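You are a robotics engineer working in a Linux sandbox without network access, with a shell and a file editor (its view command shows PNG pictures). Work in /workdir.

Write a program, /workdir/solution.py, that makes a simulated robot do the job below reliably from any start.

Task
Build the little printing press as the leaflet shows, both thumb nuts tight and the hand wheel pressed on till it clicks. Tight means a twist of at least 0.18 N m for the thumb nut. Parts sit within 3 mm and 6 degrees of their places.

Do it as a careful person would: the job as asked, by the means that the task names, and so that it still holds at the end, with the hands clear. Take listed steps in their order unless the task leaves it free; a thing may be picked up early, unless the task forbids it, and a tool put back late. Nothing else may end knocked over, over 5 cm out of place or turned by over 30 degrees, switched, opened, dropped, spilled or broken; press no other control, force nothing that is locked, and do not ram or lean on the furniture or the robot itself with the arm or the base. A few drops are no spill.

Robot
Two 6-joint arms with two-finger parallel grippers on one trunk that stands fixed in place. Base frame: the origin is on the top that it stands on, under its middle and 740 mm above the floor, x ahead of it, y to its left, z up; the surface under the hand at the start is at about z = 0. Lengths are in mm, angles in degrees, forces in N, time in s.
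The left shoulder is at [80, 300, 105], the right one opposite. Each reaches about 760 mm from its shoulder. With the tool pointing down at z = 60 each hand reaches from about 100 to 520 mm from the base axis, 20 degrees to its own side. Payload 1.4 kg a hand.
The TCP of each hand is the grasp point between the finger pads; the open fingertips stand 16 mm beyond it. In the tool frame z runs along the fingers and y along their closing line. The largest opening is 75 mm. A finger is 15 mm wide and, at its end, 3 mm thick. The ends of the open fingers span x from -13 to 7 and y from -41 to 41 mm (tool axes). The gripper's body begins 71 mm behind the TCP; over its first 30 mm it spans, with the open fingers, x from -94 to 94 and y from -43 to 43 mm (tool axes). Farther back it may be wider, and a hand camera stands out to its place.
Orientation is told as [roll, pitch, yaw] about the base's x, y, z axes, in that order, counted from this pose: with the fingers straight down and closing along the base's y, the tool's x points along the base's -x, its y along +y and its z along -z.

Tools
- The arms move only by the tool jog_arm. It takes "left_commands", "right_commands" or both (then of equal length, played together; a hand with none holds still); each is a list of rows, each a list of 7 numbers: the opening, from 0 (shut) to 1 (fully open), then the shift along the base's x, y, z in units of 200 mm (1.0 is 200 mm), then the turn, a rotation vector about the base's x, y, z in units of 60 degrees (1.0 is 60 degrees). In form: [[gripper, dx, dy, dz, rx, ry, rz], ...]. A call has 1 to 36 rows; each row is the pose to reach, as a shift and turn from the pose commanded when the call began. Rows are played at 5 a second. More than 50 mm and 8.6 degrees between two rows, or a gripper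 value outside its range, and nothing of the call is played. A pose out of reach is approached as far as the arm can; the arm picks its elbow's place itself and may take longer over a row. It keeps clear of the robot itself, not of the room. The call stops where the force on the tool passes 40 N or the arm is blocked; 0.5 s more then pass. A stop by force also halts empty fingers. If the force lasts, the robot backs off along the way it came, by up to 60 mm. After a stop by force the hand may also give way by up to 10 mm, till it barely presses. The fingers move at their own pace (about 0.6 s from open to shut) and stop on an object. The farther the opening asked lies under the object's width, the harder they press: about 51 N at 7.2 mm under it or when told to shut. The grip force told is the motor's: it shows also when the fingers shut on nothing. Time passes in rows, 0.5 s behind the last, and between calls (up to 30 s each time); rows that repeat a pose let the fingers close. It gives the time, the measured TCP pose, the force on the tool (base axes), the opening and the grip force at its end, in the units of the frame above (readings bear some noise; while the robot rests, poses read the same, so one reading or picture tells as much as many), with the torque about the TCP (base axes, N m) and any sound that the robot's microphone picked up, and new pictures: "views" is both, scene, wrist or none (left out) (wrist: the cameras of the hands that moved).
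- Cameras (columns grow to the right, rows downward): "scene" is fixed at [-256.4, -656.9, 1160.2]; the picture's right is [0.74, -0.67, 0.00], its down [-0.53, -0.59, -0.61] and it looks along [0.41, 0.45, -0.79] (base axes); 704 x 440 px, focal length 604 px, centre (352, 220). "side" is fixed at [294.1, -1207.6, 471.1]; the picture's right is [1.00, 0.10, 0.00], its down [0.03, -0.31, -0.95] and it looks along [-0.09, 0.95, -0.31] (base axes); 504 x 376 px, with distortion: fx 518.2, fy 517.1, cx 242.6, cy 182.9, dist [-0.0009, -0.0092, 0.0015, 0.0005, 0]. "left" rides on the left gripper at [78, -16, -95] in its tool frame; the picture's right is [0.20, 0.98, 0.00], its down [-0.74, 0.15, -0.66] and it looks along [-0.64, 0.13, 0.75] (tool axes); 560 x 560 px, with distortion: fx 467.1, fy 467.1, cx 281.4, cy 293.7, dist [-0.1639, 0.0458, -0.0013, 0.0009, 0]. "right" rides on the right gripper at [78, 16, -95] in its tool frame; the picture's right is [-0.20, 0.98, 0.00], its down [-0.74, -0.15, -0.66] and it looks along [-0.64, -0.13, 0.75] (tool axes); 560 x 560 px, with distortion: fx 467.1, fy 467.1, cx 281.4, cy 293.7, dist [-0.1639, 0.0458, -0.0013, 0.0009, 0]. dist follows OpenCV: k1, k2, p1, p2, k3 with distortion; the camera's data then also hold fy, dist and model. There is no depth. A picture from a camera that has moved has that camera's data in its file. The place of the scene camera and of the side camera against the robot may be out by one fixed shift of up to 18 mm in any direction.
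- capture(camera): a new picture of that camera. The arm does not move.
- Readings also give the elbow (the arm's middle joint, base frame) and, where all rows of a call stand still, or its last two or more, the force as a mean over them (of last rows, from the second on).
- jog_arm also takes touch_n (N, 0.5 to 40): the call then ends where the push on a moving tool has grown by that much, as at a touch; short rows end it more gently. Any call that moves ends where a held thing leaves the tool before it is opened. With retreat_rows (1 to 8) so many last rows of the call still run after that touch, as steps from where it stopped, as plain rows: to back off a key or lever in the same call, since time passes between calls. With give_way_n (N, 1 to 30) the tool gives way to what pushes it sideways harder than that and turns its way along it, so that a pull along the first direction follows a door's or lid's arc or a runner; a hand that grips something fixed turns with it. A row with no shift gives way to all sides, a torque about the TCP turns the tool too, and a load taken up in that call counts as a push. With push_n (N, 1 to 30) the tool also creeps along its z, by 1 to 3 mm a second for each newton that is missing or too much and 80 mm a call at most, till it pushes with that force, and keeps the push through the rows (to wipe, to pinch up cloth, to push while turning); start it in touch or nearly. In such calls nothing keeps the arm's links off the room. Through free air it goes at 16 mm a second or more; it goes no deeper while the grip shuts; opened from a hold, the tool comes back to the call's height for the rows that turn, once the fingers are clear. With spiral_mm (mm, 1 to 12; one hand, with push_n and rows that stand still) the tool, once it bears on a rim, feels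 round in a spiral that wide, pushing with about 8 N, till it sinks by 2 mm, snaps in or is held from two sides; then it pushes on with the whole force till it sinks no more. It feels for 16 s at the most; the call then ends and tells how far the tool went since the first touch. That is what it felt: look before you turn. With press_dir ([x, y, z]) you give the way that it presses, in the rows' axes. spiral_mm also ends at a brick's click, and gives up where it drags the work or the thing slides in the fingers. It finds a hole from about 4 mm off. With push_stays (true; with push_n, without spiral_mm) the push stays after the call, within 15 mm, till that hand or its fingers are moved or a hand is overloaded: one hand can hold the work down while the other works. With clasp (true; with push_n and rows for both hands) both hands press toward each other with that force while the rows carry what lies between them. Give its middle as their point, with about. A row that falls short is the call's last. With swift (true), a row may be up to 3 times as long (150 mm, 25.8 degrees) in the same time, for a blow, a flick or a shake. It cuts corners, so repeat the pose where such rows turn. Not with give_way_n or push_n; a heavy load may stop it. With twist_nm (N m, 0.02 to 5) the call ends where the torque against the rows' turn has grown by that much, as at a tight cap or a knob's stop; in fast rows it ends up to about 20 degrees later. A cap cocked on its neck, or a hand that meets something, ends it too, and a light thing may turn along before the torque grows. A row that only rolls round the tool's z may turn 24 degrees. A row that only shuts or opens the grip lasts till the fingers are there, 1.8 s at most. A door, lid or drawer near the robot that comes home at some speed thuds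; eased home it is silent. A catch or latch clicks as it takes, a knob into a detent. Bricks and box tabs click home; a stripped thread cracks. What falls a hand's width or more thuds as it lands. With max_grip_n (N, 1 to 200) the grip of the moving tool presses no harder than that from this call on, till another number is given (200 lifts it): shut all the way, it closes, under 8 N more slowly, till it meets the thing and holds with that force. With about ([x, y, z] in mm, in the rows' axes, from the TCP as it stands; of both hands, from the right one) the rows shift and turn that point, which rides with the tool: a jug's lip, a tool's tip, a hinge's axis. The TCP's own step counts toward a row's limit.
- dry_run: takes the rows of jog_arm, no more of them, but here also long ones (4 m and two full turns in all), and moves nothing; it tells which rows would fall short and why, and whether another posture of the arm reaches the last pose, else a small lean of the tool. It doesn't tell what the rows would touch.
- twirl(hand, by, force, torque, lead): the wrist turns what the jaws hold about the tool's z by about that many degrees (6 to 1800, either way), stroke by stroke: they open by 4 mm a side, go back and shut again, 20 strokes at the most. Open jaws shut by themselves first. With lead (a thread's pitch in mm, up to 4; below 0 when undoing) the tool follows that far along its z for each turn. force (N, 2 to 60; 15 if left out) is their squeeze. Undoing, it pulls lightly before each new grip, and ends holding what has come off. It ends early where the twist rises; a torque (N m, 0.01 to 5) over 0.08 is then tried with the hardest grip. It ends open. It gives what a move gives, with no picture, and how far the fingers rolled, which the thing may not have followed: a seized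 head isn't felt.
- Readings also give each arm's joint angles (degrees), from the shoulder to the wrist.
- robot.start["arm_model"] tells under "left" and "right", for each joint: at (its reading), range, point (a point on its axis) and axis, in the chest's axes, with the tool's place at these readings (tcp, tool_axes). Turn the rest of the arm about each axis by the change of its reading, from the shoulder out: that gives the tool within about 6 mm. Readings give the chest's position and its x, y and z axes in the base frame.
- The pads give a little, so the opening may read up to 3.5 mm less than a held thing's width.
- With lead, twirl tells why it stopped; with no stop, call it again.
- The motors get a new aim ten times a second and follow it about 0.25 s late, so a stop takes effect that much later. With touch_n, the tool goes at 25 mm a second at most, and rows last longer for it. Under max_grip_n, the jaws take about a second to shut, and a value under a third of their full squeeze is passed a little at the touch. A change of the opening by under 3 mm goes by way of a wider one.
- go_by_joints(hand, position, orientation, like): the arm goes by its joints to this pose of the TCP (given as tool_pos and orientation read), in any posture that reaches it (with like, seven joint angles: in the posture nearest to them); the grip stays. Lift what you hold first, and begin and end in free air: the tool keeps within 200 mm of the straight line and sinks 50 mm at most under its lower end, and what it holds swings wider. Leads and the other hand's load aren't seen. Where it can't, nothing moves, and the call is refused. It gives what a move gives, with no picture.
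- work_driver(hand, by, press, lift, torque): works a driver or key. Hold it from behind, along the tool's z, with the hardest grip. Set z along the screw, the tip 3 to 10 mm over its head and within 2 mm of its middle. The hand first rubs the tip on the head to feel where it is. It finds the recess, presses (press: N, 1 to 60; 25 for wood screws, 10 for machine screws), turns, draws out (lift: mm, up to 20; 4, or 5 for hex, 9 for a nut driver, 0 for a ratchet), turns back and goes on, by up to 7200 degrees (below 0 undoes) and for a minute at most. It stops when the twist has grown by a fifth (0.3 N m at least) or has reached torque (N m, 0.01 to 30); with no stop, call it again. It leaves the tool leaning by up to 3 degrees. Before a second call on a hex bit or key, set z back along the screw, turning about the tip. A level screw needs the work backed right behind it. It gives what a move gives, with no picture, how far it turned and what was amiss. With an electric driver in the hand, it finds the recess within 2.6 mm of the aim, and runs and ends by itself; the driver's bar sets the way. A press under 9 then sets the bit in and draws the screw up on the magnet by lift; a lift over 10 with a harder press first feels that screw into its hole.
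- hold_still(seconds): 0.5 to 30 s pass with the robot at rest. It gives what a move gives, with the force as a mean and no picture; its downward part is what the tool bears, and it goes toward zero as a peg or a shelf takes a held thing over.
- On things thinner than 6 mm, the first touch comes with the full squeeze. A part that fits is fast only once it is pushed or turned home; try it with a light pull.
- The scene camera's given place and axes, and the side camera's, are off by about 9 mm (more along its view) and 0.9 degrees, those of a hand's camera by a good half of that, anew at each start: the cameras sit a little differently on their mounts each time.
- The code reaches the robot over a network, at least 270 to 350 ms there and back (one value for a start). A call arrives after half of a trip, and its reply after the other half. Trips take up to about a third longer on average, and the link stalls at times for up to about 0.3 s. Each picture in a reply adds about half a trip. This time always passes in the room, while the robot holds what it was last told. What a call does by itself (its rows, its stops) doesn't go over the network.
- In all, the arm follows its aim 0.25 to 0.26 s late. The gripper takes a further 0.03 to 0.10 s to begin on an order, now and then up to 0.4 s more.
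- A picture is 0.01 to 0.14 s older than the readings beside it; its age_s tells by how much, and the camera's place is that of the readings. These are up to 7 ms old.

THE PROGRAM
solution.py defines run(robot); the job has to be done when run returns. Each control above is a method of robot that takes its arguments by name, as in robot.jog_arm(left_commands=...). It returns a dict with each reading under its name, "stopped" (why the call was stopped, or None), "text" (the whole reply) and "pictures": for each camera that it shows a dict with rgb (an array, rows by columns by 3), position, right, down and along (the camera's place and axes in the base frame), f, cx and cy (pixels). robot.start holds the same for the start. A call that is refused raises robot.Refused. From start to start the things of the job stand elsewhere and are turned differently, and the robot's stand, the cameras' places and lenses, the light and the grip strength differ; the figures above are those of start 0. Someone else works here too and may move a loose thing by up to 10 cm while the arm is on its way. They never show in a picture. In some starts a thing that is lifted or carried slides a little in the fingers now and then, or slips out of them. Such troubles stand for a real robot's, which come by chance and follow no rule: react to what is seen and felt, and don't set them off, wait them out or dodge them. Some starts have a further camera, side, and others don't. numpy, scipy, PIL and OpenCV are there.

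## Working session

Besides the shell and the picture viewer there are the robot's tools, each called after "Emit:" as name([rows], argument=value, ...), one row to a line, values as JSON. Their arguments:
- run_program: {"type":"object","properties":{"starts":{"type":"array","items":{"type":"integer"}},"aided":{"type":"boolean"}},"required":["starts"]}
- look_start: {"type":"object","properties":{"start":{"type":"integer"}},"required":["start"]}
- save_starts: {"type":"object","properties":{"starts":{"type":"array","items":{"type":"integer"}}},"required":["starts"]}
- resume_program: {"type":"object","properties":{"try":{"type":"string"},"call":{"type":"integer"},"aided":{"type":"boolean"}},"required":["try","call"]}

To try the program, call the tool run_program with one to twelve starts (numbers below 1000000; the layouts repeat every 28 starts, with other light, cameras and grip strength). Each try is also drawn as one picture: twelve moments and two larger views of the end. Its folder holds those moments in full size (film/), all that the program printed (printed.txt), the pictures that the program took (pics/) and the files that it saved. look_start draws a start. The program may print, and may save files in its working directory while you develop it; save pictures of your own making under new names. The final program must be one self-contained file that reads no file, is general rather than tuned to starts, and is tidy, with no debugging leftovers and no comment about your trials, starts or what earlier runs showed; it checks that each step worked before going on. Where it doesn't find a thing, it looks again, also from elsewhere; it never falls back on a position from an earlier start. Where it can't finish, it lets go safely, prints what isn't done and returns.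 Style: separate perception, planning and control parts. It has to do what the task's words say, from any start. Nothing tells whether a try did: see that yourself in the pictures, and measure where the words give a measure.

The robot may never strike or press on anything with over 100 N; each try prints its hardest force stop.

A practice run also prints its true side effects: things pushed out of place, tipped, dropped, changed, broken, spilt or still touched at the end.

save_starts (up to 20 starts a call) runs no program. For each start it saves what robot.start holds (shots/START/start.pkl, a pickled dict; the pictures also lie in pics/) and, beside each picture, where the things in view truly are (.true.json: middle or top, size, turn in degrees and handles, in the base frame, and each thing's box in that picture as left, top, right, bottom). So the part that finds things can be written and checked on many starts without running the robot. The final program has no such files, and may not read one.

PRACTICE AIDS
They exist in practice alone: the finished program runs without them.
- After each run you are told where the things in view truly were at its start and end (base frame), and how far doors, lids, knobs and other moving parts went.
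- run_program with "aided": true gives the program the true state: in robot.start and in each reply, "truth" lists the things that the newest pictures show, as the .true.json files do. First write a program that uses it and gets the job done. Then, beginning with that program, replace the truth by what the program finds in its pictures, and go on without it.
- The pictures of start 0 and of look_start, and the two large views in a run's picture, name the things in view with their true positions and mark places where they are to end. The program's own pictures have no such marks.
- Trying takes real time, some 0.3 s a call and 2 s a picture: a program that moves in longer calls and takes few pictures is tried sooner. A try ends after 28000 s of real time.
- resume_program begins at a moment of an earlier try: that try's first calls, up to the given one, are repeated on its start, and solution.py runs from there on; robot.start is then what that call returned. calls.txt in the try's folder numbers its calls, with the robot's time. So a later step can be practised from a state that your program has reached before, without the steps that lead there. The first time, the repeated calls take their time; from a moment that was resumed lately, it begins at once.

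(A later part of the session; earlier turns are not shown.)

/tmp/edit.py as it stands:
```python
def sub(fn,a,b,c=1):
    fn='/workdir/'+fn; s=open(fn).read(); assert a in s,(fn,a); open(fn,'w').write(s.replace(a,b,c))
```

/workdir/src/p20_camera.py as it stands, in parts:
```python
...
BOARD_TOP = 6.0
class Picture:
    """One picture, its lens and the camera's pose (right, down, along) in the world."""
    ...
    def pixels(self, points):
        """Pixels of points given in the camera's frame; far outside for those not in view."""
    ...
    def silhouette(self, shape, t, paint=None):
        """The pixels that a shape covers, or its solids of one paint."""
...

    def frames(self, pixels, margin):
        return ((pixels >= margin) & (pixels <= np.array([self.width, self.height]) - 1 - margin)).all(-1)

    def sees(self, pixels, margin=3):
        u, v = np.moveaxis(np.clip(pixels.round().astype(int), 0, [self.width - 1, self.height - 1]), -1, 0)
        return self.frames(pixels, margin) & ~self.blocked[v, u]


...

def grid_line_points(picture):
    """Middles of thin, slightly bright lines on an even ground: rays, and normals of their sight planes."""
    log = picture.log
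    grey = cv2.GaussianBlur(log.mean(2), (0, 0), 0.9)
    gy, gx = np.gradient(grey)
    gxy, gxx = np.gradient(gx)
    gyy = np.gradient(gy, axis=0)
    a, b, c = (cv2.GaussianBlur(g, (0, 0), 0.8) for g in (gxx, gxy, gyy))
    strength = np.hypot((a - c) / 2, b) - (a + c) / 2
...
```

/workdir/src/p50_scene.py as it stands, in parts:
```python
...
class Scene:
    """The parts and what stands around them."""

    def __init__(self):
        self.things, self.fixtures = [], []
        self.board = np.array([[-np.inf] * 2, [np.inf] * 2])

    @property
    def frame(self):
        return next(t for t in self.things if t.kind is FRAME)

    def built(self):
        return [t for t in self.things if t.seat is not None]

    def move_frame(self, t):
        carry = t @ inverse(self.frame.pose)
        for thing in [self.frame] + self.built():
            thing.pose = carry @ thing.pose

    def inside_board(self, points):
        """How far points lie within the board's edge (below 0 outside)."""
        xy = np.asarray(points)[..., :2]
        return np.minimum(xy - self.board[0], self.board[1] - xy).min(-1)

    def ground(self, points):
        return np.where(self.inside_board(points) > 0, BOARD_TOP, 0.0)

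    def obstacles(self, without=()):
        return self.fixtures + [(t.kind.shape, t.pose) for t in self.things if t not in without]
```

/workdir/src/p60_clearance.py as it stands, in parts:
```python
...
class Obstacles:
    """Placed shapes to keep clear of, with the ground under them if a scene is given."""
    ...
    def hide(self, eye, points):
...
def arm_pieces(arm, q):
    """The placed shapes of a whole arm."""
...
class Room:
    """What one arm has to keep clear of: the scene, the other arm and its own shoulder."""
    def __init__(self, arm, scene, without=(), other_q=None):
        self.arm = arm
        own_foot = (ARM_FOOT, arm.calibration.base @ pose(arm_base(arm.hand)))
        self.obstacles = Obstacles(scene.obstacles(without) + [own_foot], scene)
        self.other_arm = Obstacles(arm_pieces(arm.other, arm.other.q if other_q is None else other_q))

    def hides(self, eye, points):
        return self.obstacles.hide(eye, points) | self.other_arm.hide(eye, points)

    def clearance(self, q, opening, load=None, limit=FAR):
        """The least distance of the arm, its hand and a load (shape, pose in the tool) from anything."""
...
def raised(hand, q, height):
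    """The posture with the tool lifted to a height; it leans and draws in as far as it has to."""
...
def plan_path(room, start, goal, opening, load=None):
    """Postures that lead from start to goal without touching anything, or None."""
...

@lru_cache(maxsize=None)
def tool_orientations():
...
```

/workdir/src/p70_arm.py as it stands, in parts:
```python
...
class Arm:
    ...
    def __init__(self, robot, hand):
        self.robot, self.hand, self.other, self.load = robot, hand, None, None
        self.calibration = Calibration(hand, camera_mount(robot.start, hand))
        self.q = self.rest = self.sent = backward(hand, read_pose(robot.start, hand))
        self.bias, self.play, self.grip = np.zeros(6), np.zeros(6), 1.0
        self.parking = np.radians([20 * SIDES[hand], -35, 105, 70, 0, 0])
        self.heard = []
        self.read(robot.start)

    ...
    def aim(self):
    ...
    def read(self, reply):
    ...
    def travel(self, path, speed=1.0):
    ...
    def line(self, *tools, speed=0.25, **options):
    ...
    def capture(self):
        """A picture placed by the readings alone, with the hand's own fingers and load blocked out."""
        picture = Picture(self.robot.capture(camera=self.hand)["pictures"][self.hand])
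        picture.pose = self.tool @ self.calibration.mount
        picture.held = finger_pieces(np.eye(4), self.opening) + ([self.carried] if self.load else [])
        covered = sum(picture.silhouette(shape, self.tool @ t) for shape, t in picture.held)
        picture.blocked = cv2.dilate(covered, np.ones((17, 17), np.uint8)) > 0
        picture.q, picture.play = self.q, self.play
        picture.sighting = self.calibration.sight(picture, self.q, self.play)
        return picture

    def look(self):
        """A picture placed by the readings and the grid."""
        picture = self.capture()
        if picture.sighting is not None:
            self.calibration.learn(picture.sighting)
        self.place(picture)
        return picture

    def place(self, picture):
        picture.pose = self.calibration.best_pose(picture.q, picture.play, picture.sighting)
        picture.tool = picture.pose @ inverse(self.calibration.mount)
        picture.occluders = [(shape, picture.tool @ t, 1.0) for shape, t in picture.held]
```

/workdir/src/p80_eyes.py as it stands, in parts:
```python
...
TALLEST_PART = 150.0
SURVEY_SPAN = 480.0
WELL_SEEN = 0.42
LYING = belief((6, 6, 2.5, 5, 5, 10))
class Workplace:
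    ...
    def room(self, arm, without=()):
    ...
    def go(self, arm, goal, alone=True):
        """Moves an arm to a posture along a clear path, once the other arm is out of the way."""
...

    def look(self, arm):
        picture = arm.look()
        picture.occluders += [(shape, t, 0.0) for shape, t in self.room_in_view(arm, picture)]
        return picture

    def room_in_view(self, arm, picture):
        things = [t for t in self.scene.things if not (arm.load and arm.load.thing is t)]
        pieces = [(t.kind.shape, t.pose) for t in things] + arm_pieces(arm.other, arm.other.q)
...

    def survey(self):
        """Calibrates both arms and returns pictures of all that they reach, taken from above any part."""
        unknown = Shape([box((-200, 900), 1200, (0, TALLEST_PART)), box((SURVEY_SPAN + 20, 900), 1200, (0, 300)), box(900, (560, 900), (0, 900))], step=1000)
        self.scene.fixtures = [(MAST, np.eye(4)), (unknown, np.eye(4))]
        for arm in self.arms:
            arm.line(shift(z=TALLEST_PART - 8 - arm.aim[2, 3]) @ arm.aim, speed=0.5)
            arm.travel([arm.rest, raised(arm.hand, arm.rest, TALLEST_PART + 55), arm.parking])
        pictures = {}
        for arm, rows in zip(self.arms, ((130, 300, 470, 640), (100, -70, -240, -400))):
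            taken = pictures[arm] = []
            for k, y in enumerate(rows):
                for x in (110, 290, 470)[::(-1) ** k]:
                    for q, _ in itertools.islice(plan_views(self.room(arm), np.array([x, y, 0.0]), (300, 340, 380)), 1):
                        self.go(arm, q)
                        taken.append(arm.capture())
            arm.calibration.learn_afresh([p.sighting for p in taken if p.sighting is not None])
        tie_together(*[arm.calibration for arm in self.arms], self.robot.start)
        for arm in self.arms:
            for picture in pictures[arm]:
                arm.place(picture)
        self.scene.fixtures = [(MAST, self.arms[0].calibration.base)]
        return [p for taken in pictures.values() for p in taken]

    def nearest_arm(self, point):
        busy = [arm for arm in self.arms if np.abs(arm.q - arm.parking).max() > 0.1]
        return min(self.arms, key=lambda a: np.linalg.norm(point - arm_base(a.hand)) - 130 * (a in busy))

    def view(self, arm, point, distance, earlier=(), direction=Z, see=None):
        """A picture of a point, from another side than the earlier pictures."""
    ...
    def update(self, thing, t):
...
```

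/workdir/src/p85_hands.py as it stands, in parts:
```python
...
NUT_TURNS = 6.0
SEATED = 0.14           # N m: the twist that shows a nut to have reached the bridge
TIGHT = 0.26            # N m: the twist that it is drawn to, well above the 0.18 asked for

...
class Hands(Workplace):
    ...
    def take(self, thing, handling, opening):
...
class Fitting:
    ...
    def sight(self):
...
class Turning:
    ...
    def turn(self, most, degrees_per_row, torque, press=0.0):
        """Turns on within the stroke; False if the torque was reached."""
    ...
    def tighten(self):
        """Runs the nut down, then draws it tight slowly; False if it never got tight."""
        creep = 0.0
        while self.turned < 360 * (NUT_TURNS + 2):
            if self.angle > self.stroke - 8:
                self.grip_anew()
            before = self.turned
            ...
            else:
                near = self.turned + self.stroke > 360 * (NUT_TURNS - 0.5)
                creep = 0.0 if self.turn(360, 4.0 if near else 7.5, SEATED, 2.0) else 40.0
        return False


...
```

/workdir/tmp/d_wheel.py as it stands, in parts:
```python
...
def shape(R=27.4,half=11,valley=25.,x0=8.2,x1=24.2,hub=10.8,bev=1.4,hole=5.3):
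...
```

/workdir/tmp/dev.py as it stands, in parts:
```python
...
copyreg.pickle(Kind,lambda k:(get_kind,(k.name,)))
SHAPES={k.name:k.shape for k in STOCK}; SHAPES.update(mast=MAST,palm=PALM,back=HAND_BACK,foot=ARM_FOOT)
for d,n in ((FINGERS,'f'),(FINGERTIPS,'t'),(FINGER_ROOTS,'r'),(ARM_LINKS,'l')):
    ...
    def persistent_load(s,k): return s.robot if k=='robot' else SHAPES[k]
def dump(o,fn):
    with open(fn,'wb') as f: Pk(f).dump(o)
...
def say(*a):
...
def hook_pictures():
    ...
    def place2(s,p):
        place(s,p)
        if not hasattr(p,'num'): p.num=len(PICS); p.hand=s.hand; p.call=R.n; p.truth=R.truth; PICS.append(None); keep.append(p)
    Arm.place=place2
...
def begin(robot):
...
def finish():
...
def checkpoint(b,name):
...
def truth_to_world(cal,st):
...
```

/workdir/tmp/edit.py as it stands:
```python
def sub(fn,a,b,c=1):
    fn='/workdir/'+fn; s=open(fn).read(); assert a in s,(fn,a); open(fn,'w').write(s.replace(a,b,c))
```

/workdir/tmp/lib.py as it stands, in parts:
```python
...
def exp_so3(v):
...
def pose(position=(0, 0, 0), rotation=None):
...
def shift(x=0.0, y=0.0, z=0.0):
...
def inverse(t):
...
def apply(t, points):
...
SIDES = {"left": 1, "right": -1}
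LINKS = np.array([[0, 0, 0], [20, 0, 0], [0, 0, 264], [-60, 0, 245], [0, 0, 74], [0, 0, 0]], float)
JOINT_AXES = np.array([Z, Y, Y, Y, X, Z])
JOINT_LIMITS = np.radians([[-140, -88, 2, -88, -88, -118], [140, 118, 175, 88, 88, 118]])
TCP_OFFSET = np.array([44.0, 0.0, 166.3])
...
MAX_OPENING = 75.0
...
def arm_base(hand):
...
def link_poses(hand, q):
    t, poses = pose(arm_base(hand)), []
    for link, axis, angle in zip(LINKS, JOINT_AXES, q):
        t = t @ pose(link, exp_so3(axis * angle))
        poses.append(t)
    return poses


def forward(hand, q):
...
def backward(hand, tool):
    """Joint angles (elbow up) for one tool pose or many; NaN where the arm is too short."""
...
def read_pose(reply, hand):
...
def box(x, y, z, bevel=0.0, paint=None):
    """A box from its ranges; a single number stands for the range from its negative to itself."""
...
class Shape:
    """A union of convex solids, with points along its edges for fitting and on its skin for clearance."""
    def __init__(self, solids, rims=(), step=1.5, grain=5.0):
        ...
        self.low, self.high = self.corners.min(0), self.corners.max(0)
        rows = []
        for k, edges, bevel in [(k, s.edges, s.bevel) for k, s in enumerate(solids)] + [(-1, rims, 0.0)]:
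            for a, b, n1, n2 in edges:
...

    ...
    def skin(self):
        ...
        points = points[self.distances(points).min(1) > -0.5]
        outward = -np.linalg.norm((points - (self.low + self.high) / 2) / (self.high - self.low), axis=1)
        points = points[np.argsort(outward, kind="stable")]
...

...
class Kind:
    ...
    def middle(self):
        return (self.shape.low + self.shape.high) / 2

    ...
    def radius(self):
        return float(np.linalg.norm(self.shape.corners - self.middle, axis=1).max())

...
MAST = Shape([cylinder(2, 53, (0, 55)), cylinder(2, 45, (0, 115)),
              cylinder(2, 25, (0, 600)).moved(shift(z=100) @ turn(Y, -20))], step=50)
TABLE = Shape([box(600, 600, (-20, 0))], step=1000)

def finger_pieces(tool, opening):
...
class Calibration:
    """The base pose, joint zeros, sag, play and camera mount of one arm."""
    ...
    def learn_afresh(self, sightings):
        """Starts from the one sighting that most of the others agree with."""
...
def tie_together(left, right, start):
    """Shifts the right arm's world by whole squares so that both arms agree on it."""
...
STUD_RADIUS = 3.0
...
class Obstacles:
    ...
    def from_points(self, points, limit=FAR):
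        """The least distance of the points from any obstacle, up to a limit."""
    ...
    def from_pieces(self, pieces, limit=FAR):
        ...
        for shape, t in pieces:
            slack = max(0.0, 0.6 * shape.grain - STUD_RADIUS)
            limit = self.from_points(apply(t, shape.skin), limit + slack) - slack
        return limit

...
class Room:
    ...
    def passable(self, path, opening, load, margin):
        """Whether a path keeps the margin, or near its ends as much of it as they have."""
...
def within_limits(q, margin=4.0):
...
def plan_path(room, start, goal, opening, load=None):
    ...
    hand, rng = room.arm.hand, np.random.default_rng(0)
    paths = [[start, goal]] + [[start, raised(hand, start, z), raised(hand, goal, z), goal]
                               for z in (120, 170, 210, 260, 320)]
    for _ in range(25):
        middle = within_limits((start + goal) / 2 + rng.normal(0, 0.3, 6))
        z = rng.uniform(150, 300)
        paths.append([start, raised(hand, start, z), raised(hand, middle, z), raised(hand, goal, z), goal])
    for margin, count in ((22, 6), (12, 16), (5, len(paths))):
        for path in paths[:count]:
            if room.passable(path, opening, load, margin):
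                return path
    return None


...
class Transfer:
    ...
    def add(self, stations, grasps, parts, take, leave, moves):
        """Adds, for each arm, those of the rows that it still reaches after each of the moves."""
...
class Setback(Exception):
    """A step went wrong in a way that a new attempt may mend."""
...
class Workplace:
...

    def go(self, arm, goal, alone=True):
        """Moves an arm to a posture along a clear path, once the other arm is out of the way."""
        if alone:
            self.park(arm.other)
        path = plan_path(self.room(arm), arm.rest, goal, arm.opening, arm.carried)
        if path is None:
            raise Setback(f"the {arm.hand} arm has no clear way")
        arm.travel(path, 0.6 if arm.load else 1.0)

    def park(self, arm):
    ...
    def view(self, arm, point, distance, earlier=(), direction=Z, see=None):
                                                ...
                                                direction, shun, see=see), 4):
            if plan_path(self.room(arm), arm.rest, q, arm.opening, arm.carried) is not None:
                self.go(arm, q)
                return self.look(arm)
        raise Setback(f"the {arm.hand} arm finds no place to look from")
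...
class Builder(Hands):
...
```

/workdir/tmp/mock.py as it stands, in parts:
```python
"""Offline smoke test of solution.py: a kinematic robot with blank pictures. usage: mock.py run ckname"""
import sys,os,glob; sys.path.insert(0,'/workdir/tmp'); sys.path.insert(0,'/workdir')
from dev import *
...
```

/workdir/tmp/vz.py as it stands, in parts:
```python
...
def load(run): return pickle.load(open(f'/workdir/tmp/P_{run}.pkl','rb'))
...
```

```bash
cd /workdir && cat runs/024_start1/dev.txt | cut -c1-170 | sed 's/array//g; s/np.float64//g'
```

```text
[419 5/19s] thumb nut True [-0.9 -0.1 -0.4  1.7]
[419 5/19s]   plan ['r tcp[518. -38.  26.] lean24 w25 q[34. 42. 69. 40. -1.  1.] g[-5.  0. 21.]', 'r tcp[282.  95. 153.] lean22 w25 q[ 64.  30.  59.  66. -12. -20.] g[-5.
[422 6/26s]   pregrasp 0.78 138 [ 0.13 -0.05  0.19  0.41 -0.13  0.07]
[430 6/35s]   closed 24.0 25 [-0.56  0.97 -0.66  0.02  0.08  0.09]
[432 6/40s]   in hand 0.79 99 [-0.72  0.06  0.1  -0.08 -0.77  0.04] 24.0
[432 6/40s]   plan ['r tcp[282.  95. 153.] lean22 w25 q[ 64.  31.  57.  67. -11. -20.] g[-6. -0. 21.]']
[434 7/50s]   in hand 0.8 99 [-0.09  0.    0.1  -0.13  0.13  0.06] 24.0
[434 7/50s]   frame 0.74 167 [ 0.04  0.34 -0.57 -0.01  0.   -0.18]
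[437 8/55s]   in hand 0.79 99 [ 0.03 -0.01 -0.06 -0.06  0.08  0.06] 24.0
[437 8/55s]   frame 0.71 169 [ 0.04  0.37 -0.47 -0.01 -0.04 -0.18]
[443 8/66s]   tap [-3. -0. -0.] 4.57 [-1.6  -0.44  0.  ]
[449 8/79s]   tap [3. 0. 0.] 6.56 [2.94 0.58 0.  ]
[454 8/94s]   tap [-0. -0.  0.] 4.56 [ 0.12 -1.44  0.  ]
[455 8/107s]   turn 39.47 True [ 1.1 -0.7 -0.1]
[458 9/114s] strokes left 140 7.534661818033352 [-37.   2.  95.  82.  -5. -68.]
[462 10/123s] ([([-46.4, 20.2, 140.0], 111.0, 0)], [([211.0, 137.0, 73.0], 179.0, 0)])
[462 10/123s] 0.833480146079953 77
[467 10/146s]   turn 179.28 True [ 0.6  0.7 -1.3]
[469 10/167s]   turn 318.19 True [ 1.   1.9 -2.9]
[471 10/191s]   turn 457.07 True [ 0.4  1.8 -1.9]
[473 10/213s]   turn 596.22 True [ 0.4  1.2 -2. ]
[475 10/236s]   turn 735.21 True [ 0.4  1.5 -1.6]
[477 10/262s]   turn 873.91 True [ 1.   2.2 -3.1]
[479 10/285s]   turn 1012.62 True [ 0.5  1.4 -2.8]
[481 10/307s]   turn 1151.24 True [ 0.7  1.8 -2. ]
[483 10/328s]   turn 1290.23 True [ 0.8  1.6 -2.4]
[485 11/350s]   turn 1428.79 True [ 0.7  1.9 -1.9]
[487 11/374s]   turn 1567.57 True [ 0.8  1.9 -2.3]
[489 11/402s]   turn 1706.34 True [ 0.8  2.5 -2.7]
[491 11/429s]   turn 1845.17 True [ 0.7  1.4 -2.4]
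[493 11/465s]   turn 1983.86 True [ 0.8  1.3 -1.6]
[495 11/504s]   turn 2122.94 True [ 0.8  1.8 -2.4]
[497 11/530s]   turn 2178.51 False [-1.4  1.6 -2. ]
[498 11/543s]   turn 2188.16 False [-1.2  1.8 -2.1]
[498 11/543s] tight True []
[499 12/546s] ([([-46.4, 20.2, 134.0], 126.0, 0)], [([211.0, 137.0, 73.0], 179.0, 0)])
[502 12/559s] 1 0.8 ((0.03), (0.7)) [([-46.4, 20.2, 134.0], 126.0, 0)] []
[504 12/566s] 2 1.1 ((0.17), (1.3)) [([-46.4, 20.2, 134.0], 126.0, 0)] []
[506 12/574s] 3 1.5 ((0.2), (2.0)) [([-46.4, 20.2, 134.0], 126.0, 0)] []
[508 13/581s] 4 2.4 ((0.24), (2.0)) [([-46.4, 20.2, 134.0], 125.0, 0)] []
[510 13/590s] 5 3.4 ((0.24), (2.0)) [([-46.4, 20.2, 134.0], 124.0, 0)] []
[512 13/597s] 6 4.1 ((0.31), (2.3)) [([-46.4, 21.2, 134.0], 123.0, 0)] []
[514 14/606s] 8 5.9 ((0.32), (2.4)) [([-46.4, 21.2, 134.0], 122.0, 0)] []
[516 14/612s] 10 7.6 ((0.34), (2.7)) [([-46.4, 21.2, 134.0], 120.0, 0)] []
[518 14/618s] 13 10.4 ((0.34), (2.7)) [([-46.4, 21.2, 134.0], 118.0, 0)] []
[520 15/625s] 16 13.4 ((0.34), (2.7)) [([-46.4, 21.2, 134.0], 116.0, 0)] []
[522 15/632s] 20 18.5 ((0.22), (1.7)) [([-46.4, 21.2, 134.0], 115.0, 0)] []
[524 15/640s] 24 21.7 ((0.33), (2.4)) [([-46.4, 21.2, 134.0], 114.0, 0)] []
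[526 16/648s] 28 24.9 ((0.37), (3.1)) [([-46.4, 21.2, 134.0], 112.0, 0)] []
[528 16/655s] 32 28.5 ((0.48), (3.4)) [([-46.4, 21.2, 134.0], 109.0, 0)] []
[530 16/662s] 36 32.4 ((0.49), (3.4)) [([-46.4, 21.2, 134.0], 106.0, 0)] []
[532 16/669s] 40 36.0 ((0.63), (3.7)) [([-46.4, 21.2, 134.0], 103.0, 0)] []
[534 17/676s] 45 40.4 ((0.64), (4.2)) [([-46.4, 21.2, 134.0], 99.0, 0)] []
[536 17/683s] 50 45.0 ((0.66), (4.7)) [([-46.4, 21.2, 134.0], 94.0, 0)] []
[538 17/691s] 55 49.6 ((0.76), (5.0)) [([-46.4, 21.2, 134.0], 90.0, 0)] []
[540 18/699s] 60 54.1 ((0.8), (5.4)) [([-46.7, 20.4, 134.0], 86.0, 0)] []
[542 18/709s] 70 63.3 ((0.95), (6.1)) [([-46.7, 20.4, 134.0], 78.0, 0)] []
[544 18/718s] 80 74.5 ((0.7), (5.0)) [([-46.8, 21.4, 134.0], 76.0, 0)] []
```

```bash
cd /workdir
python3 - <<'E'
import sys; sys.path.insert(0,'/workdir/tmp')
from edit import sub
sub('src/p85_hands.py','TIGHT = 0.26 ','TIGHT = 0.4  ')
sub('src/p85_hands.py','SEATED = 0.14','SEATED = 0.18')
sub('src/p85_hands.py','self.turn(360, 4.0 if near else 7.5, SEATED, 2.0) else 40.0','self.turn(360, 5.0 if near else 7.5, SEATED, 2.0) else 60.0')
open('/workdir/src/p62_survey.py','w').write('''def view_worth(lens, cameras, points):
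    """How well a camera at one pose or at each of many shows each point, from 0 to 1."""
    offsets = points - cameras[..., None, :3, 3]
    distance = np.linalg.norm(offsets, axis=-1)
    near, steep = np.clip((560 - distance) / 200, 0, 1), np.clip((-offsets[..., 2] / distance - 0.45) / 0.25, 0, 1)
    return lens.sees(lens.pixels(offsets @ cameras[..., :3, :3]), 20) * near * steep


@lru_cache(maxsize=None)
def high_postures(count=1500):
    """Postures spread over an arm's reach that hold its hand high and point it more or less down."""
    rng, postures = np.random.default_rng(0), []
    while len(postures) < count:
        q = np.radians(rng.uniform([-95, -50, 35, 45, -35, -105], [95, 55, 130, 83, 35, 105]))
        tool = forward("left", q)
        if 175 < tool[2, 3] < 300 and tool[2, 2] < -0.55:
            postures.append(q)
    return np.array(postures)


class Survey:
    """Chooses, one after another, the views of an arm that add most to what is seen of some points."""

    def __init__(self, room, points):
        arm = room.arm
        self.room, self.points, self.postures = room, points, high_postures()
        self.cameras = np.array([arm.calibration.tool(q) @ arm.calibration.mount for q in self.postures])
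        self.worth = np.vstack([view_worth(arm.lens, cameras, points).astype(np.float32)
                                for cameras in np.array_split(self.cameras, 15)])
        self.checked = set()

    def check(self, k):
        self.checked.add(k)
        arm, q, eye = self.room.arm, self.postures[k], self.cameras[k, :3, 3]
        if self.room.clearance(q, MAX_OPENING, limit=16) < 15:
            self.worth[k] = 0
        else:
            seen = np.flatnonzero(self.worth[k])
            own = Obstacles(arm_pieces(arm, q)[:2])
            self.worth[k, seen] *= ~(self.room.hides(eye, self.points[seen]) | own.hide(eye, self.points[seen]))

    def next(self, need, least_gain):
        """The next posture, given how much is still needed of each point; None if no view adds enough."""
        way = 1 + 0.12 * np.abs(self.postures - self.room.arm.q).sum(1)
        gain = np.minimum(self.worth, need).sum(1)
        while gain.max() > least_gain:
            k = int(np.argmax(gain * (gain > least_gain) / way))
            if k in self.checked:
                self.worth[np.linalg.norm(self.cameras[:, :3, 3] - self.cameras[k, :3, 3], axis=1) < 50] = 0
                return self.postures[k]
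            self.check(k)
            gain[k] = np.minimum(self.worth[k], need).sum()
        return None
''')
sub('src/p70_arm.py','''        self.heard = []
''','''        self.lens, self.heard = Picture(robot.start["pictures"][hand]), []
        self.lens.block(finger_pieces(read_pose(robot.start, hand), MAX_OPENING), 8)
''')
sub('src/p70_arm.py','''        covered = sum(picture.silhouette(shape, self.tool @ t) for shape, t in picture.held)
        picture.blocked = cv2.dilate(covered, np.ones((17, 17), np.uint8)) > 0
''','''        picture.block([(shape, self.tool @ t) for shape, t in picture.held], 8)
''')
sub('src/p20_camera.py','''    def frames(self''','''    def block(self, pieces, margin):
        """Marks what placed shapes cover, and so many pixels around it, as not to be looked at."""
        covered = sum((self.silhouette(shape, t) for shape, t in pieces), self.blocked * np.uint8(0))
        self.blocked = self.blocked | (cv2.dilate(covered, np.ones((2 * margin + 1,) * 2, np.uint8)) > 0)

    def frames(self''')
s=open('/workdir/src/p80_eyes.py').read()
i=s.index('    def survey(self'); j=s.index('    def nearest_arm')
s=s[:i]+'''    def cover(self, arm, points, pictures, take, need=2.0):
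        """Adds pictures until each point is shown well enough, as far as the arm can show it."""
        survey = Survey(Room(arm, self.scene, other_q=arm.other.parking), points)
        need = need - sum((shown(p, points) for p in pictures), np.zeros(len(points)))
        while (q := survey.next(np.maximum(need, 0), 2 + len(points) / 200)) is not None:
            if plan_path(survey.room, arm.rest, q, MAX_OPENING) is not None:
                self.go(arm, q)
                pictures.append(take())
                need -= shown(pictures[-1], points)

    def survey(self):
        """Calibrates both arms and returns pictures of all that they reach, taken from above any part."""
        self.scene.fixtures = [(MAST, np.eye(4)), (UNSEEN, np.eye(4))]
        for arm in self.arms:
            arm.line(shift(z=TALLEST_PART - 8 - arm.aim[2, 3]) @ arm.aim, speed=0.5)
            arm.travel([arm.rest, raised(arm.hand, arm.rest, TALLEST_PART + 55), arm.parking])
        self.scene.veils = self.scene.fixtures[1:]
        points, pictures = ground_points(*WORK_AREA, 20).reshape(-1, 3), {arm: [] for arm in self.arms}
        for arm, taken in pictures.items():
            self.cover(arm, points[SIDES[arm.hand] * (points[:, 1] - 100) > -80], taken, arm.capture)
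            arm.calibration.learn_afresh([p.sighting for p in taken if p.sighting is not None])
        tie_together(*[arm.calibration for arm in self.arms], self.robot.start)
        for arm, taken in pictures.items():
            for picture in taken:
                arm.place(picture)
        return [p for taken in pictures.values() for p in taken]

'''+s[j:]
s=s.replace('SURVEY_SPAN = 480.0\n','''WORK_AREA = np.array([[20.0, -440.0], [590.0, 690.0]])
UNSEEN = Shape([box((-200, 900), 1200, (0, TALLEST_PART)), box((500, 900), 1200, (0, 900)),
                box(900, (560, 900), (0, 900))], step=1000)
''')
s=s.replace('''        self.scene.fixtures = [(MAST, np.eye(4)), (UNSEEN, np.eye(4))]
''','''        self.scene.fixtures, self.scene.bounds = [(MAST, np.eye(4))], [(UNSEEN, np.eye(4))]
''').replace('''        self.scene.veils = self.scene.fixtures[1:]
''','')
open('/workdir/src/p80_eyes.py','w').write(s)
sub('src/p50_scene.py','self.things, self.fixtures = [], []','self.things, self.fixtures, self.bounds = [], [], []')
sub('src/p50_scene.py','"""The parts and what stands around them."""','"""The parts, the fixtures around them, and the bounds of the space that the arms may use."""')
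sub('src/p60_clearance.py','''        self.obstacles = Obstacles(scene.obstacles(without) + [own_foot], scene)
''','''        self.opaque = Obstacles(scene.obstacles(without) + [own_foot])
        self.obstacles = Obstacles(scene.obstacles(without) + scene.bounds + [own_foot], scene)
''')
sub('src/p60_clearance.py','return self.obstacles.hide(eye, points) |','return self.opaque.hide(eye, points) |')
sub('src/p62_survey.py','@lru_cache','''def shown(picture, points):
    """How well a picture that was taken shows each point."""
    worth = view_worth(picture, picture.pose, points)
    seen = np.flatnonzero(worth)
    worth[seen] *= ~Obstacles([piece[:2] for piece in picture.occluders]).hide(picture.pose[:3, 3], points[seen])
    return worth


@lru_cache''')
sub('src/p20_camera.py','def grid_line_points','''def ground_points(low, high, step, z=BOARD_TOP):
    """A level grid of points; its first index runs along x."""
    x, y = np.meshgrid(*[np.arange(a, b + 1e-6, step) for a, b in zip(low, high)], indexing="ij")
    return np.stack([x, y, np.full_like(x, z)], -1)


def grid_line_points''')
sub('src/p70_arm.py','''        picture.q, picture.play = self.q, self.play
        picture.sighting = self.calibration.sight(picture, self.q, self.play)
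''','''        picture.q, picture.play, picture.other_q = self.q, self.play, self.other.q
        picture.sighting = self.calibration.sight(picture, self.q, self.play)
        self.place(picture)
''')
sub('src/p70_arm.py','''        picture.occluders = [(shape, picture.tool @ t, 1.0) for shape, t in picture.held]''','''        own = arm_pieces(self, picture.q)
        body = own[:2] + own[-1:] + arm_pieces(self.other, picture.other_q) + [(MAST, self.calibration.base)]
        picture.body = [(shape, t) for shape, t in body if picture.meets(shape, t)]
        picture.occluders = ([(shape, picture.tool @ t, 1.0) for shape, t in picture.held]
                             + [(shape, t, 0.0) for shape, t in picture.body])''')
sub('src/p20_camera.py','''    def sees(self''','''    def meets(self, shape, t):
        """Whether a placed shape may be in view."""
        corners = apply(inverse(self.pose) @ t, shape.corners)
        return bool((corners[:, 2:] * 0.8 > np.c_[corners[:, :2], -corners[:, :2]]).any(0).all())

    def sees(self''')
s=open('/workdir/src/p80_eyes.py').read()
i=s.index('    def look(self'); j=s.index('    def cover')
s=s[:i]+'''    def look(self, arm):
        picture = arm.look()
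        things = [t for t in self.scene.things if not (arm.load and arm.load.thing is t)]
        picture.occluders += [(t.kind.shape, t.pose, 0.0) for t in things if picture.meets(t.kind.shape, t.pose)]
        return picture

'''+s[j:]
open('/workdir/src/p80_eyes.py','w').write(s)
sub('tmp/dev.py',"SHAPES.update(mast=MAST,","SHAPES.update(unseen=UNSEEN,mast=MAST,")
sub('tmp/dev.py',"        if not hasattr(p,'num')","        if not hasattr(p,'num')")
E
python3 build.py
cat > solution.py <<'E'
import sys; sys.path.insert(0,'/workdir/tmp')
from dev import *
def run(robot):
    R=begin(robot)
    try:
        b=Builder(R); P=b.survey(); b.W=truth_to_world(b.arms[0].calibration,R.start); b.start_truth=R.start['truth']
        say('pictures',[(p.hand[0],p.sighting is not None) for p in P].count(('l',True)),[len(a.calibration.sightings) for a in b.arms],len(P))
        checkpoint(b,'survey')
    except Exception: say(traceback.format_exc())
    finish()
E
cat > tmp/mock0.py <<'E'
"""Offline smoke test from the start. usage: mock0.py layout"""
from mock import *
class Mock0(Mock):
    def __init__(s,n):
        s.n=n; s.st=pickle.load(open(f'/workdir/shots/{n%28}/start.pkl','rb')); s.truth=pickle.load(open('/workdir/tmp/T.pkl','rb'))[n%28]; s.start=dict(s.st,truth=s.truth)
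        s.p={h:read_pose(s.st,h) for h in SIDES}; s.o={h:75 for h in SIDES}
m=Mock0(int(sys.argv[1])); d=f'/tmp/mock_start{m.n}'; os.makedirs(d,exist_ok=True); os.chdir(d); open('dev.txt','w')
Calibration.sight=lambda *a:None; Calibration.move_world=lambda *a:None
import solution; solution.run(m); print(open('dev.txt').read()[-1500:])
E
cd tmp; time python3 mock0.py 3
```

```text
[96 43/42s] pictures 0 [0, 0] 43
[96 44/43s] CK survey call 96

real	0m44.894s
user	0m43.977s
sys	0m0.392s
```

```bash
cd /workdir/tmp && cat > t4.py <<'E'
from mock import *
import cProfile,pstats
class Mock0(Mock):
    def __init__(s,n):
        s.n=n; s.st=pickle.load(open(f'/workdir/shots/{n%28}/start.pkl','rb')); s.truth=pickle.load(open('/workdir/tmp/T.pkl','rb'))[n%28]; s.start=dict(s.st,truth=s.truth)
        s.p={h:read_pose(s.st,h) for h in SIDES}; s.o={h:75 for h in SIDES}
Calibration.sight=lambda *a:None; Calibration.move_world=lambda *a:None
b=Builder(Mock0(3)); pr=cProfile.Profile(); P=pr.runcall(b.survey); pstats.Stats(pr).sort_stats('cumtime').print_stats(14)
G=ground_points(*WORK_AREA,20); pts=G.reshape(-1,3); tot=np.zeros(len(pts))
for p in P:
    w=shown(p,pts); print(int(w.sum()),int(np.minimum(w,np.maximum(2-tot,0)).sum()),p.pose[:3,3].round(),end=' | '); tot+=w
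print()
for r in tot.reshape(G.shape[:2])[::-2,::-1]: print(''.join(str(min(9,int(v*2))) for v in r))
E
python3 t4.py 2>&1 | cut -c1-2500 | grep -v '^$'
```

```text
         8855481 function calls (8832774 primitive calls) in 51.351 seconds
   Ordered by: cumulative time
   List reduced from 320 to 14 due to restriction <14>
   ncalls  tottime  percall  cumtime  percall filename:lineno(function)
        1    0.001    0.001   51.351   51.351 /workdir/tmp/lib.py:1809(survey)
        2    0.004    0.002   50.852   25.426 /workdir/tmp/lib.py:1799(cover)
       87    0.129    0.001   38.851    0.447 /workdir/tmp/lib.py:1134(plan_path)
      269    0.098    0.000   32.810    0.122 /workdir/tmp/lib.py:1083(passable)
     5500    0.308    0.000   32.686    0.006 /workdir/tmp/lib.py:1070(clearance)
    16500    0.481    0.000   23.209    0.001 /workdir/tmp/lib.py:1036(from_pieces)
    44/43    0.003    0.000   22.531    0.524 /workdir/tmp/lib.py:1780(go)
   110000    5.297    0.000   21.119    0.000 /workdir/tmp/lib.py:1022(from_points)
    39719    3.015    0.000   10.137    0.000 /workdir/tmp/lib.py:133(link_poses)
     9001    0.152    0.000    8.419    0.001 /workdir/tmp/lib.py:730(links)
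   503003    8.124    0.000    8.124    0.000 {method 'reduce' of 'numpy.ufunc' objects}
        2    0.020    0.010    6.107    3.053 /workdir/tmp/lib.py:1232(__init__)
    21711    0.166    0.000    5.902    0.000 /workdir/tmp/lib.py:141(forward)
     7397    0.319    0.000    5.852    0.001 /workdir/tmp/lib.py:1115(raised)
246 246 [337. 423. 347.] | 226 226 [245. 442. 368.] | 202 153 [188. 478. 377.] | 259 194 [351. 109. 330.] | 255 173 [236.  52. 331.] | 194 112 [225. 337. 286.] | 125 106 [-19. 420. 315.] | 203 85 [141. 145. 287.] | 203 130 [  1. 164. 310.] | 147 70 [370. 170. 380.] | 77 67 [189. 381. 269.] | 161 57 [417. 336. 270.] | 211 48 [221. 193. 289.] | 170 36 [299. 335. 295.] | 170 59 [294. 168. 318.] | 159 33 [303. 119. 350.] | 105 62 [-55. 126. 338.] | 88 20 [238. 372. 249.] | 73 17 [375. 354. 317.] | 149 10 [342. 338. 374.] | 176 10 [199. 287. 303.] | 209 7 [159. 197. 304.] | 38 25 [166. 152. 346.] | 74 7 [267. 448. 311.] | 254 238 [ 153. -130.  315.] | 259 222 [ 277. -154.  378.] | 262 31 [265.  19. 335.] | 242 37 [111.  54. 363.] | 196 144 [ 293. -191.  307.] | 223 36 [ 56. -92. 333.] | 147 92 [ 281. -273.  287.] | 158 19 [ 279. -103.  331.] | 162 34 [ -22. -150.  331.] | 171 47 [ 184. -187.  354.] | 155 51 [ 112. -442.  274.] | 157 0 [ 426. -144.  306.] | 186 25 [ 320. -395.  328.] | 68 34 [ 231. -316.  331.] | 232 0 [375. -80. 319.] | 21 17 [  -7. -408.  292.] | 77 2 [ 169. -245.  255.] | 67 7 [ 342. -432.  360.] | 104 6 [ 211. -270.  360.] | 
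112233454444555545444345667677776566444543344554345533344
233455668777778876576689999999999998755764457776666646655
146778899999999898878999999999999999889665588976666668787
345799999999998899999999999999999999988998666677888799999
346799999999999999999999999999999999999866888889999999999
456789999999999999999999999999999999999766777777999999999
445899999999999999999999999999999999999865688888999999999
467899999999998667999999999999999999994555669999999999999
356889999999999955699997999999999999997556665777999999887
347667899777557996777885599999999999996666664224556554453
345889977557746644557899999999999997976686644454455554444
455675334586734423333669998999999899899854465532002550443
334555579978600000000225566699999999999544222000000010033
334455777766420000000023366689999979977786333000000000002
233445565566400000000011125778550000067774420000000000000
```

```bash
cd /workdir && python3 - <<'E'
import sys; sys.path.insert(0,'/workdir/tmp')
from edit import sub
sub('src/p10_kinematics.py','''    t, poses = pose(arm_base(hand)), []
    for link, axis, angle in zip(LINKS, JOINT_AXES, q):
        t = t @ pose(link, exp_so3(axis * angle))
        poses.append(t)
    return poses
''','''    cross = np.cross(np.eye(3), JOINT_AXES[:, None])
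    steps = np.tile(np.eye(4), (6, 1, 1))
    steps[:, :3, :3] += np.sin(q)[:, None, None] * cross + (1 - np.cos(q))[:, None, None] * (cross @ cross)
    steps[:, :3, 3] = LINKS
    steps[0, :3, 3] = arm_base(hand)
    return list(itertools.accumulate(steps, np.matmul))
''')
sub('src/p10_kinematics.py','''    cross = np.cross(np.eye(3), JOINT_AXES[:, None])
''','')
sub('src/p10_kinematics.py','''np.sin(q)[:, None, None] * cross + (1 - np.cos(q))[:, None, None] * (cross @ cross)''','''np.sin(q)[:, None, None] * SPINS + (1 - np.cos(q))[:, None, None] * (SPINS @ SPINS)''')
sub('src/p10_kinematics.py','JOINT_LIMITS = ','SPINS = np.cross(np.eye(3), JOINT_AXES[:, None])\nJOINT_LIMITS = ')
sub('src/p15_shapes.py','''        rows = []
''','''        self.middle = (self.low + self.high) / 2
        self.radius = float(np.linalg.norm(self.corners - self.middle, axis=1).max())
        rows = []
''')
sub('src/p15_shapes.py','(points - (self.low + self.high) / 2)','(points - self.middle)')
sub('src/p16_parts.py','return (self.shape.low + self.shape.high) / 2','return self.shape.middle')
sub('src/p16_parts.py','return float(np.linalg.norm(self.shape.corners - self.middle, axis=1).max())','return self.shape.radius')
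sub('src/p60_clearance.py','''            slack = max(0.0, 0.6 * shape.grain - STUD_RADIUS)
            limit = self.from_points(apply(t, shape.skin), limit + slack) - slack
''','''            slack, middle = max(0.0, 0.6 * shape.grain - STUD_RADIUS), t[:3, :3] @ shape.middle + t[:3, 3]
            reach = shape.radius + max(limit + slack, 0)
            if (np.maximum(self.low - middle, middle - self.high).max(1) < reach).any() or middle[2] < reach + BOARD_TOP:
                limit = self.from_points(apply(t, shape.skin), limit + slack) - slack
''')
sub('src/p80_eyes.py','''UNSEEN = Shape([box((-200, 900), 1200, (0, TALLEST_PART)), box((500, 900), 1200, (0, 900)),
                box(900, (560, 900), (0, 900))], step=1000)
''','''UNSEEN = [block((-200, 900), 1200, (0, TALLEST_PART)), block((500, 900), 1200, (0, 900)), block(900, (560, 900), (0, 900))]
''')
sub('src/p80_eyes.py','[(UNSEEN, np.eye(4))]','[(shape, np.eye(4)) for shape in UNSEEN]')
open('src/p15_shapes.py','a').write('''

def block(x, y, z):
    """A box that is only there to be kept clear of."""
    return Shape([box(x, y, z)], step=5000)
''')
sub('src/p16_parts.py','TABLE = Shape([box(600, 600, (-20, 0))], step=1000)','TABLE = block(600, 600, (-20, 0))')
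sub('src/p80_eyes.py','''    def go(self, arm, goal, alone=True):
        """Moves an arm to a posture along a clear path, once the other arm is out of the way."""
        if alone:
            self.park(arm.other)
        path = plan_path(self.room(arm), arm.rest, goal, arm.opening, arm.carried)
        if path is None:
            raise Setback(f"the {arm.hand} arm has no clear way")
        arm.travel(path, 0.6 if arm.load else 1.0)
''','''    def try_to_go(self, arm, goal, alone=True):
        """Moves an arm to a posture along a clear path, if there is one, once the other arm is out of the way."""
        if alone:
            self.park(arm.other)
        path = plan_path(self.room(arm), arm.rest, goal, arm.opening, arm.carried)
        if path is not None:
            arm.travel(path, 0.6 if arm.load else 1.0)
        return path is not None

    def go(self, arm, goal, alone=True):
        if not self.try_to_go(arm, goal, alone):
            raise Setback(f"the {arm.hand} arm has no clear way")
''')
sub('src/p80_eyes.py','''2 + len(points) / 200)) is not None:
            if plan_path(survey.room, arm.rest, q, MAX_OPENING) is not None:
                self.go(arm, q)
''','''len(points) / 36)) is not None:
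            if self.try_to_go(arm, q):
''')
sub('src/p80_eyes.py','''            if plan_path(self.room(arm), arm.rest, q, arm.opening, arm.carried) is not None:
                self.go(arm, q)
''','''            if self.try_to_go(arm, q):
''')
sub('src/p60_clearance.py','''    paths = [[start, goal]] + [[start, raised(hand, start, z), raised(hand, goal, z), goal]
                               for z in (120, 170, 210, 260, 320)]
    for _ in range(25):
        middle = within_limits((start + goal) / 2 + rng.normal(0, 0.3, 6))
        z = rng.uniform(150, 300)
        paths.append([start, raised(hand, start, z), raised(hand, middle, z), raised(hand, goal, z), goal])
    for margin, count in ((22, 6), (12, 16), (5, len(paths))):
        for path in paths[:count]:
            if room.passable(path, opening, load, margin):
                return path
    return None
''','''
    @lru_cache(maxsize=None)
    def path(k):
        if k < 6:
            ends, z = [start, goal] * (k > 0), (0, 120, 170, 210, 260, 320)[k]
        else:
            ends, z = [start, within_limits((start + goal) / 2 + rng.normal(0, 0.3, 6)), goal], rng.uniform(150, 300)
        return [start] + [raised(hand, q, z) for q in ends] + [goal]

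    options = ((path(k), margin) for margin, count in ((22, 6), (12, 16), (5, 50)) for k in range(count))
    return next((way for way, margin in options if room.passable(way, opening, load, margin)), None)
''')
sub('tmp/dev.py',"SHAPES.update(unseen=UNSEEN,mast=MAST,","SHAPES.update(mast=MAST,")
sub('tmp/dev.py',"def dump(o,fn):","def _ss(s,d):\n    s.__dict__.update(d); s.middle=(s.low+s.high)/2; s.radius=float(np.linalg.norm(s.corners-s.middle,axis=1).max())\nShape.__setstate__=_ss\ndef dump(o,fn):")
E
python3 build.py; cd tmp; python3 -c "
from lib import *
q=np.array([.3,.2,1.2,.8,.3,-.5]); print(np.degrees(backward('left',forward('left',q))-q))"; python3 t4.py 2>&1 | cut -c1-2500 | grep -v '^$'
```

```text
[ 0.00000000e+00  3.18055468e-15 -1.27222187e-14  1.27222187e-14
  0.00000000e+00  3.18055468e-15]
         2365958 function calls (2350115 primitive calls) in 9.879 seconds
   Ordered by: cumulative time
   List reduced from 334 to 14 due to restriction <14>
   ncalls  tottime  percall  cumtime  percall filename:lineno(function)
        1    0.001    0.001    9.879    9.879 /workdir/tmp/lib.py:1821(survey)
        2    0.001    0.001    9.643    4.822 /workdir/tmp/lib.py:1812(cover)
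    31/30    0.002    0.000    5.383    0.179 /workdir/tmp/lib.py:1789(try_to_go)
1509/1029    0.001    0.000    4.034    0.004 {built-in method builtins.next}
       31    0.003    0.000    4.031    0.130 /workdir/tmp/lib.py:1144(plan_path)
       62    0.001    0.000    4.024    0.065 /workdir/tmp/lib.py:1159(<genexpr>)
      113    0.022    0.000    3.947    0.035 /workdir/tmp/lib.py:1093(passable)
     2129    0.075    0.000    3.920    0.002 /workdir/tmp/lib.py:1080(clearance)
        2    0.015    0.008    3.247    1.623 /workdir/tmp/lib.py:1242(__init__)
     5470    0.052    0.000    2.547    0.000 /workdir/tmp/lib.py:738(links)
    22795    1.260    0.000    2.009    0.000 /workdir/tmp/lib.py:134(link_poses)
     6387    0.661    0.000    1.949    0.000 /workdir/tmp/lib.py:1044(from_pieces)
     5476    0.070    0.000    1.550    0.000 /workdir/tmp/lib.py:734(joint_errors)
       33    0.001    0.000    1.378    0.042 /workdir/tmp/lib.py:1696(travel)
246 246 [337. 423. 347.] | 226 226 [245. 442. 368.] | 202 153 [188. 478. 377.] | 259 194 [351. 109. 330.] | 255 173 [236.  52. 331.] | 194 112 [225. 337. 286.] | 125 106 [-19. 420. 315.] | 203 85 [141. 145. 287.] | 203 130 [  1. 164. 310.] | 147 70 [370. 170. 380.] | 77 67 [189. 381. 269.] | 161 57 [417. 336. 270.] | 211 48 [221. 193. 289.] | 170 36 [299. 335. 295.] | 170 59 [294. 168. 318.] | 254 246 [ 153. -130.  315.] | 259 229 [ 277. -154.  378.] | 262 40 [265.  19. 335.] | 242 80 [111.  54. 363.] | 196 144 [ 293. -191.  307.] | 223 48 [ 56. -92. 333.] | 147 92 [ 281. -273.  287.] | 158 29 [ 279. -103.  331.] | 162 44 [ -22. -150.  331.] | 171 47 [ 184. -187.  354.] | 155 51 [ 112. -442.  274.] | 157 8 [ 426. -144.  306.] | 186 25 [ 320. -395.  328.] | 68 34 [ 231. -316.  331.] | 232 4 [375. -80. 319.] | 
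001122232333433423333234455556665355334443333443224322232
012233445444444534355577889889997776655654446665555534443
023345568876667564556899999999999999888565477776666666655
223556679997775578889999999999999999988998666677888788877
223467889999999979999999999999999999999866888889999999989
233448999999989999999999999999999999999766777777999998899
233669999999999999999999999999999999999865688888999999997
345678999999996667899999999999999899994555669999999999999
244568999999899755677785999999999999997556665775779999666
113456687555333774555663378999999999886666664224334444442
122556655335524422555687998999999966866686643354433344222
333353112244512423333669998877999555599854455532002330221
223333356644400000000225556667777777775444222000000000011
223334554444420000000023356655555535544442222000000000000
223333344444400000000011125555110000044442220000000000000
```

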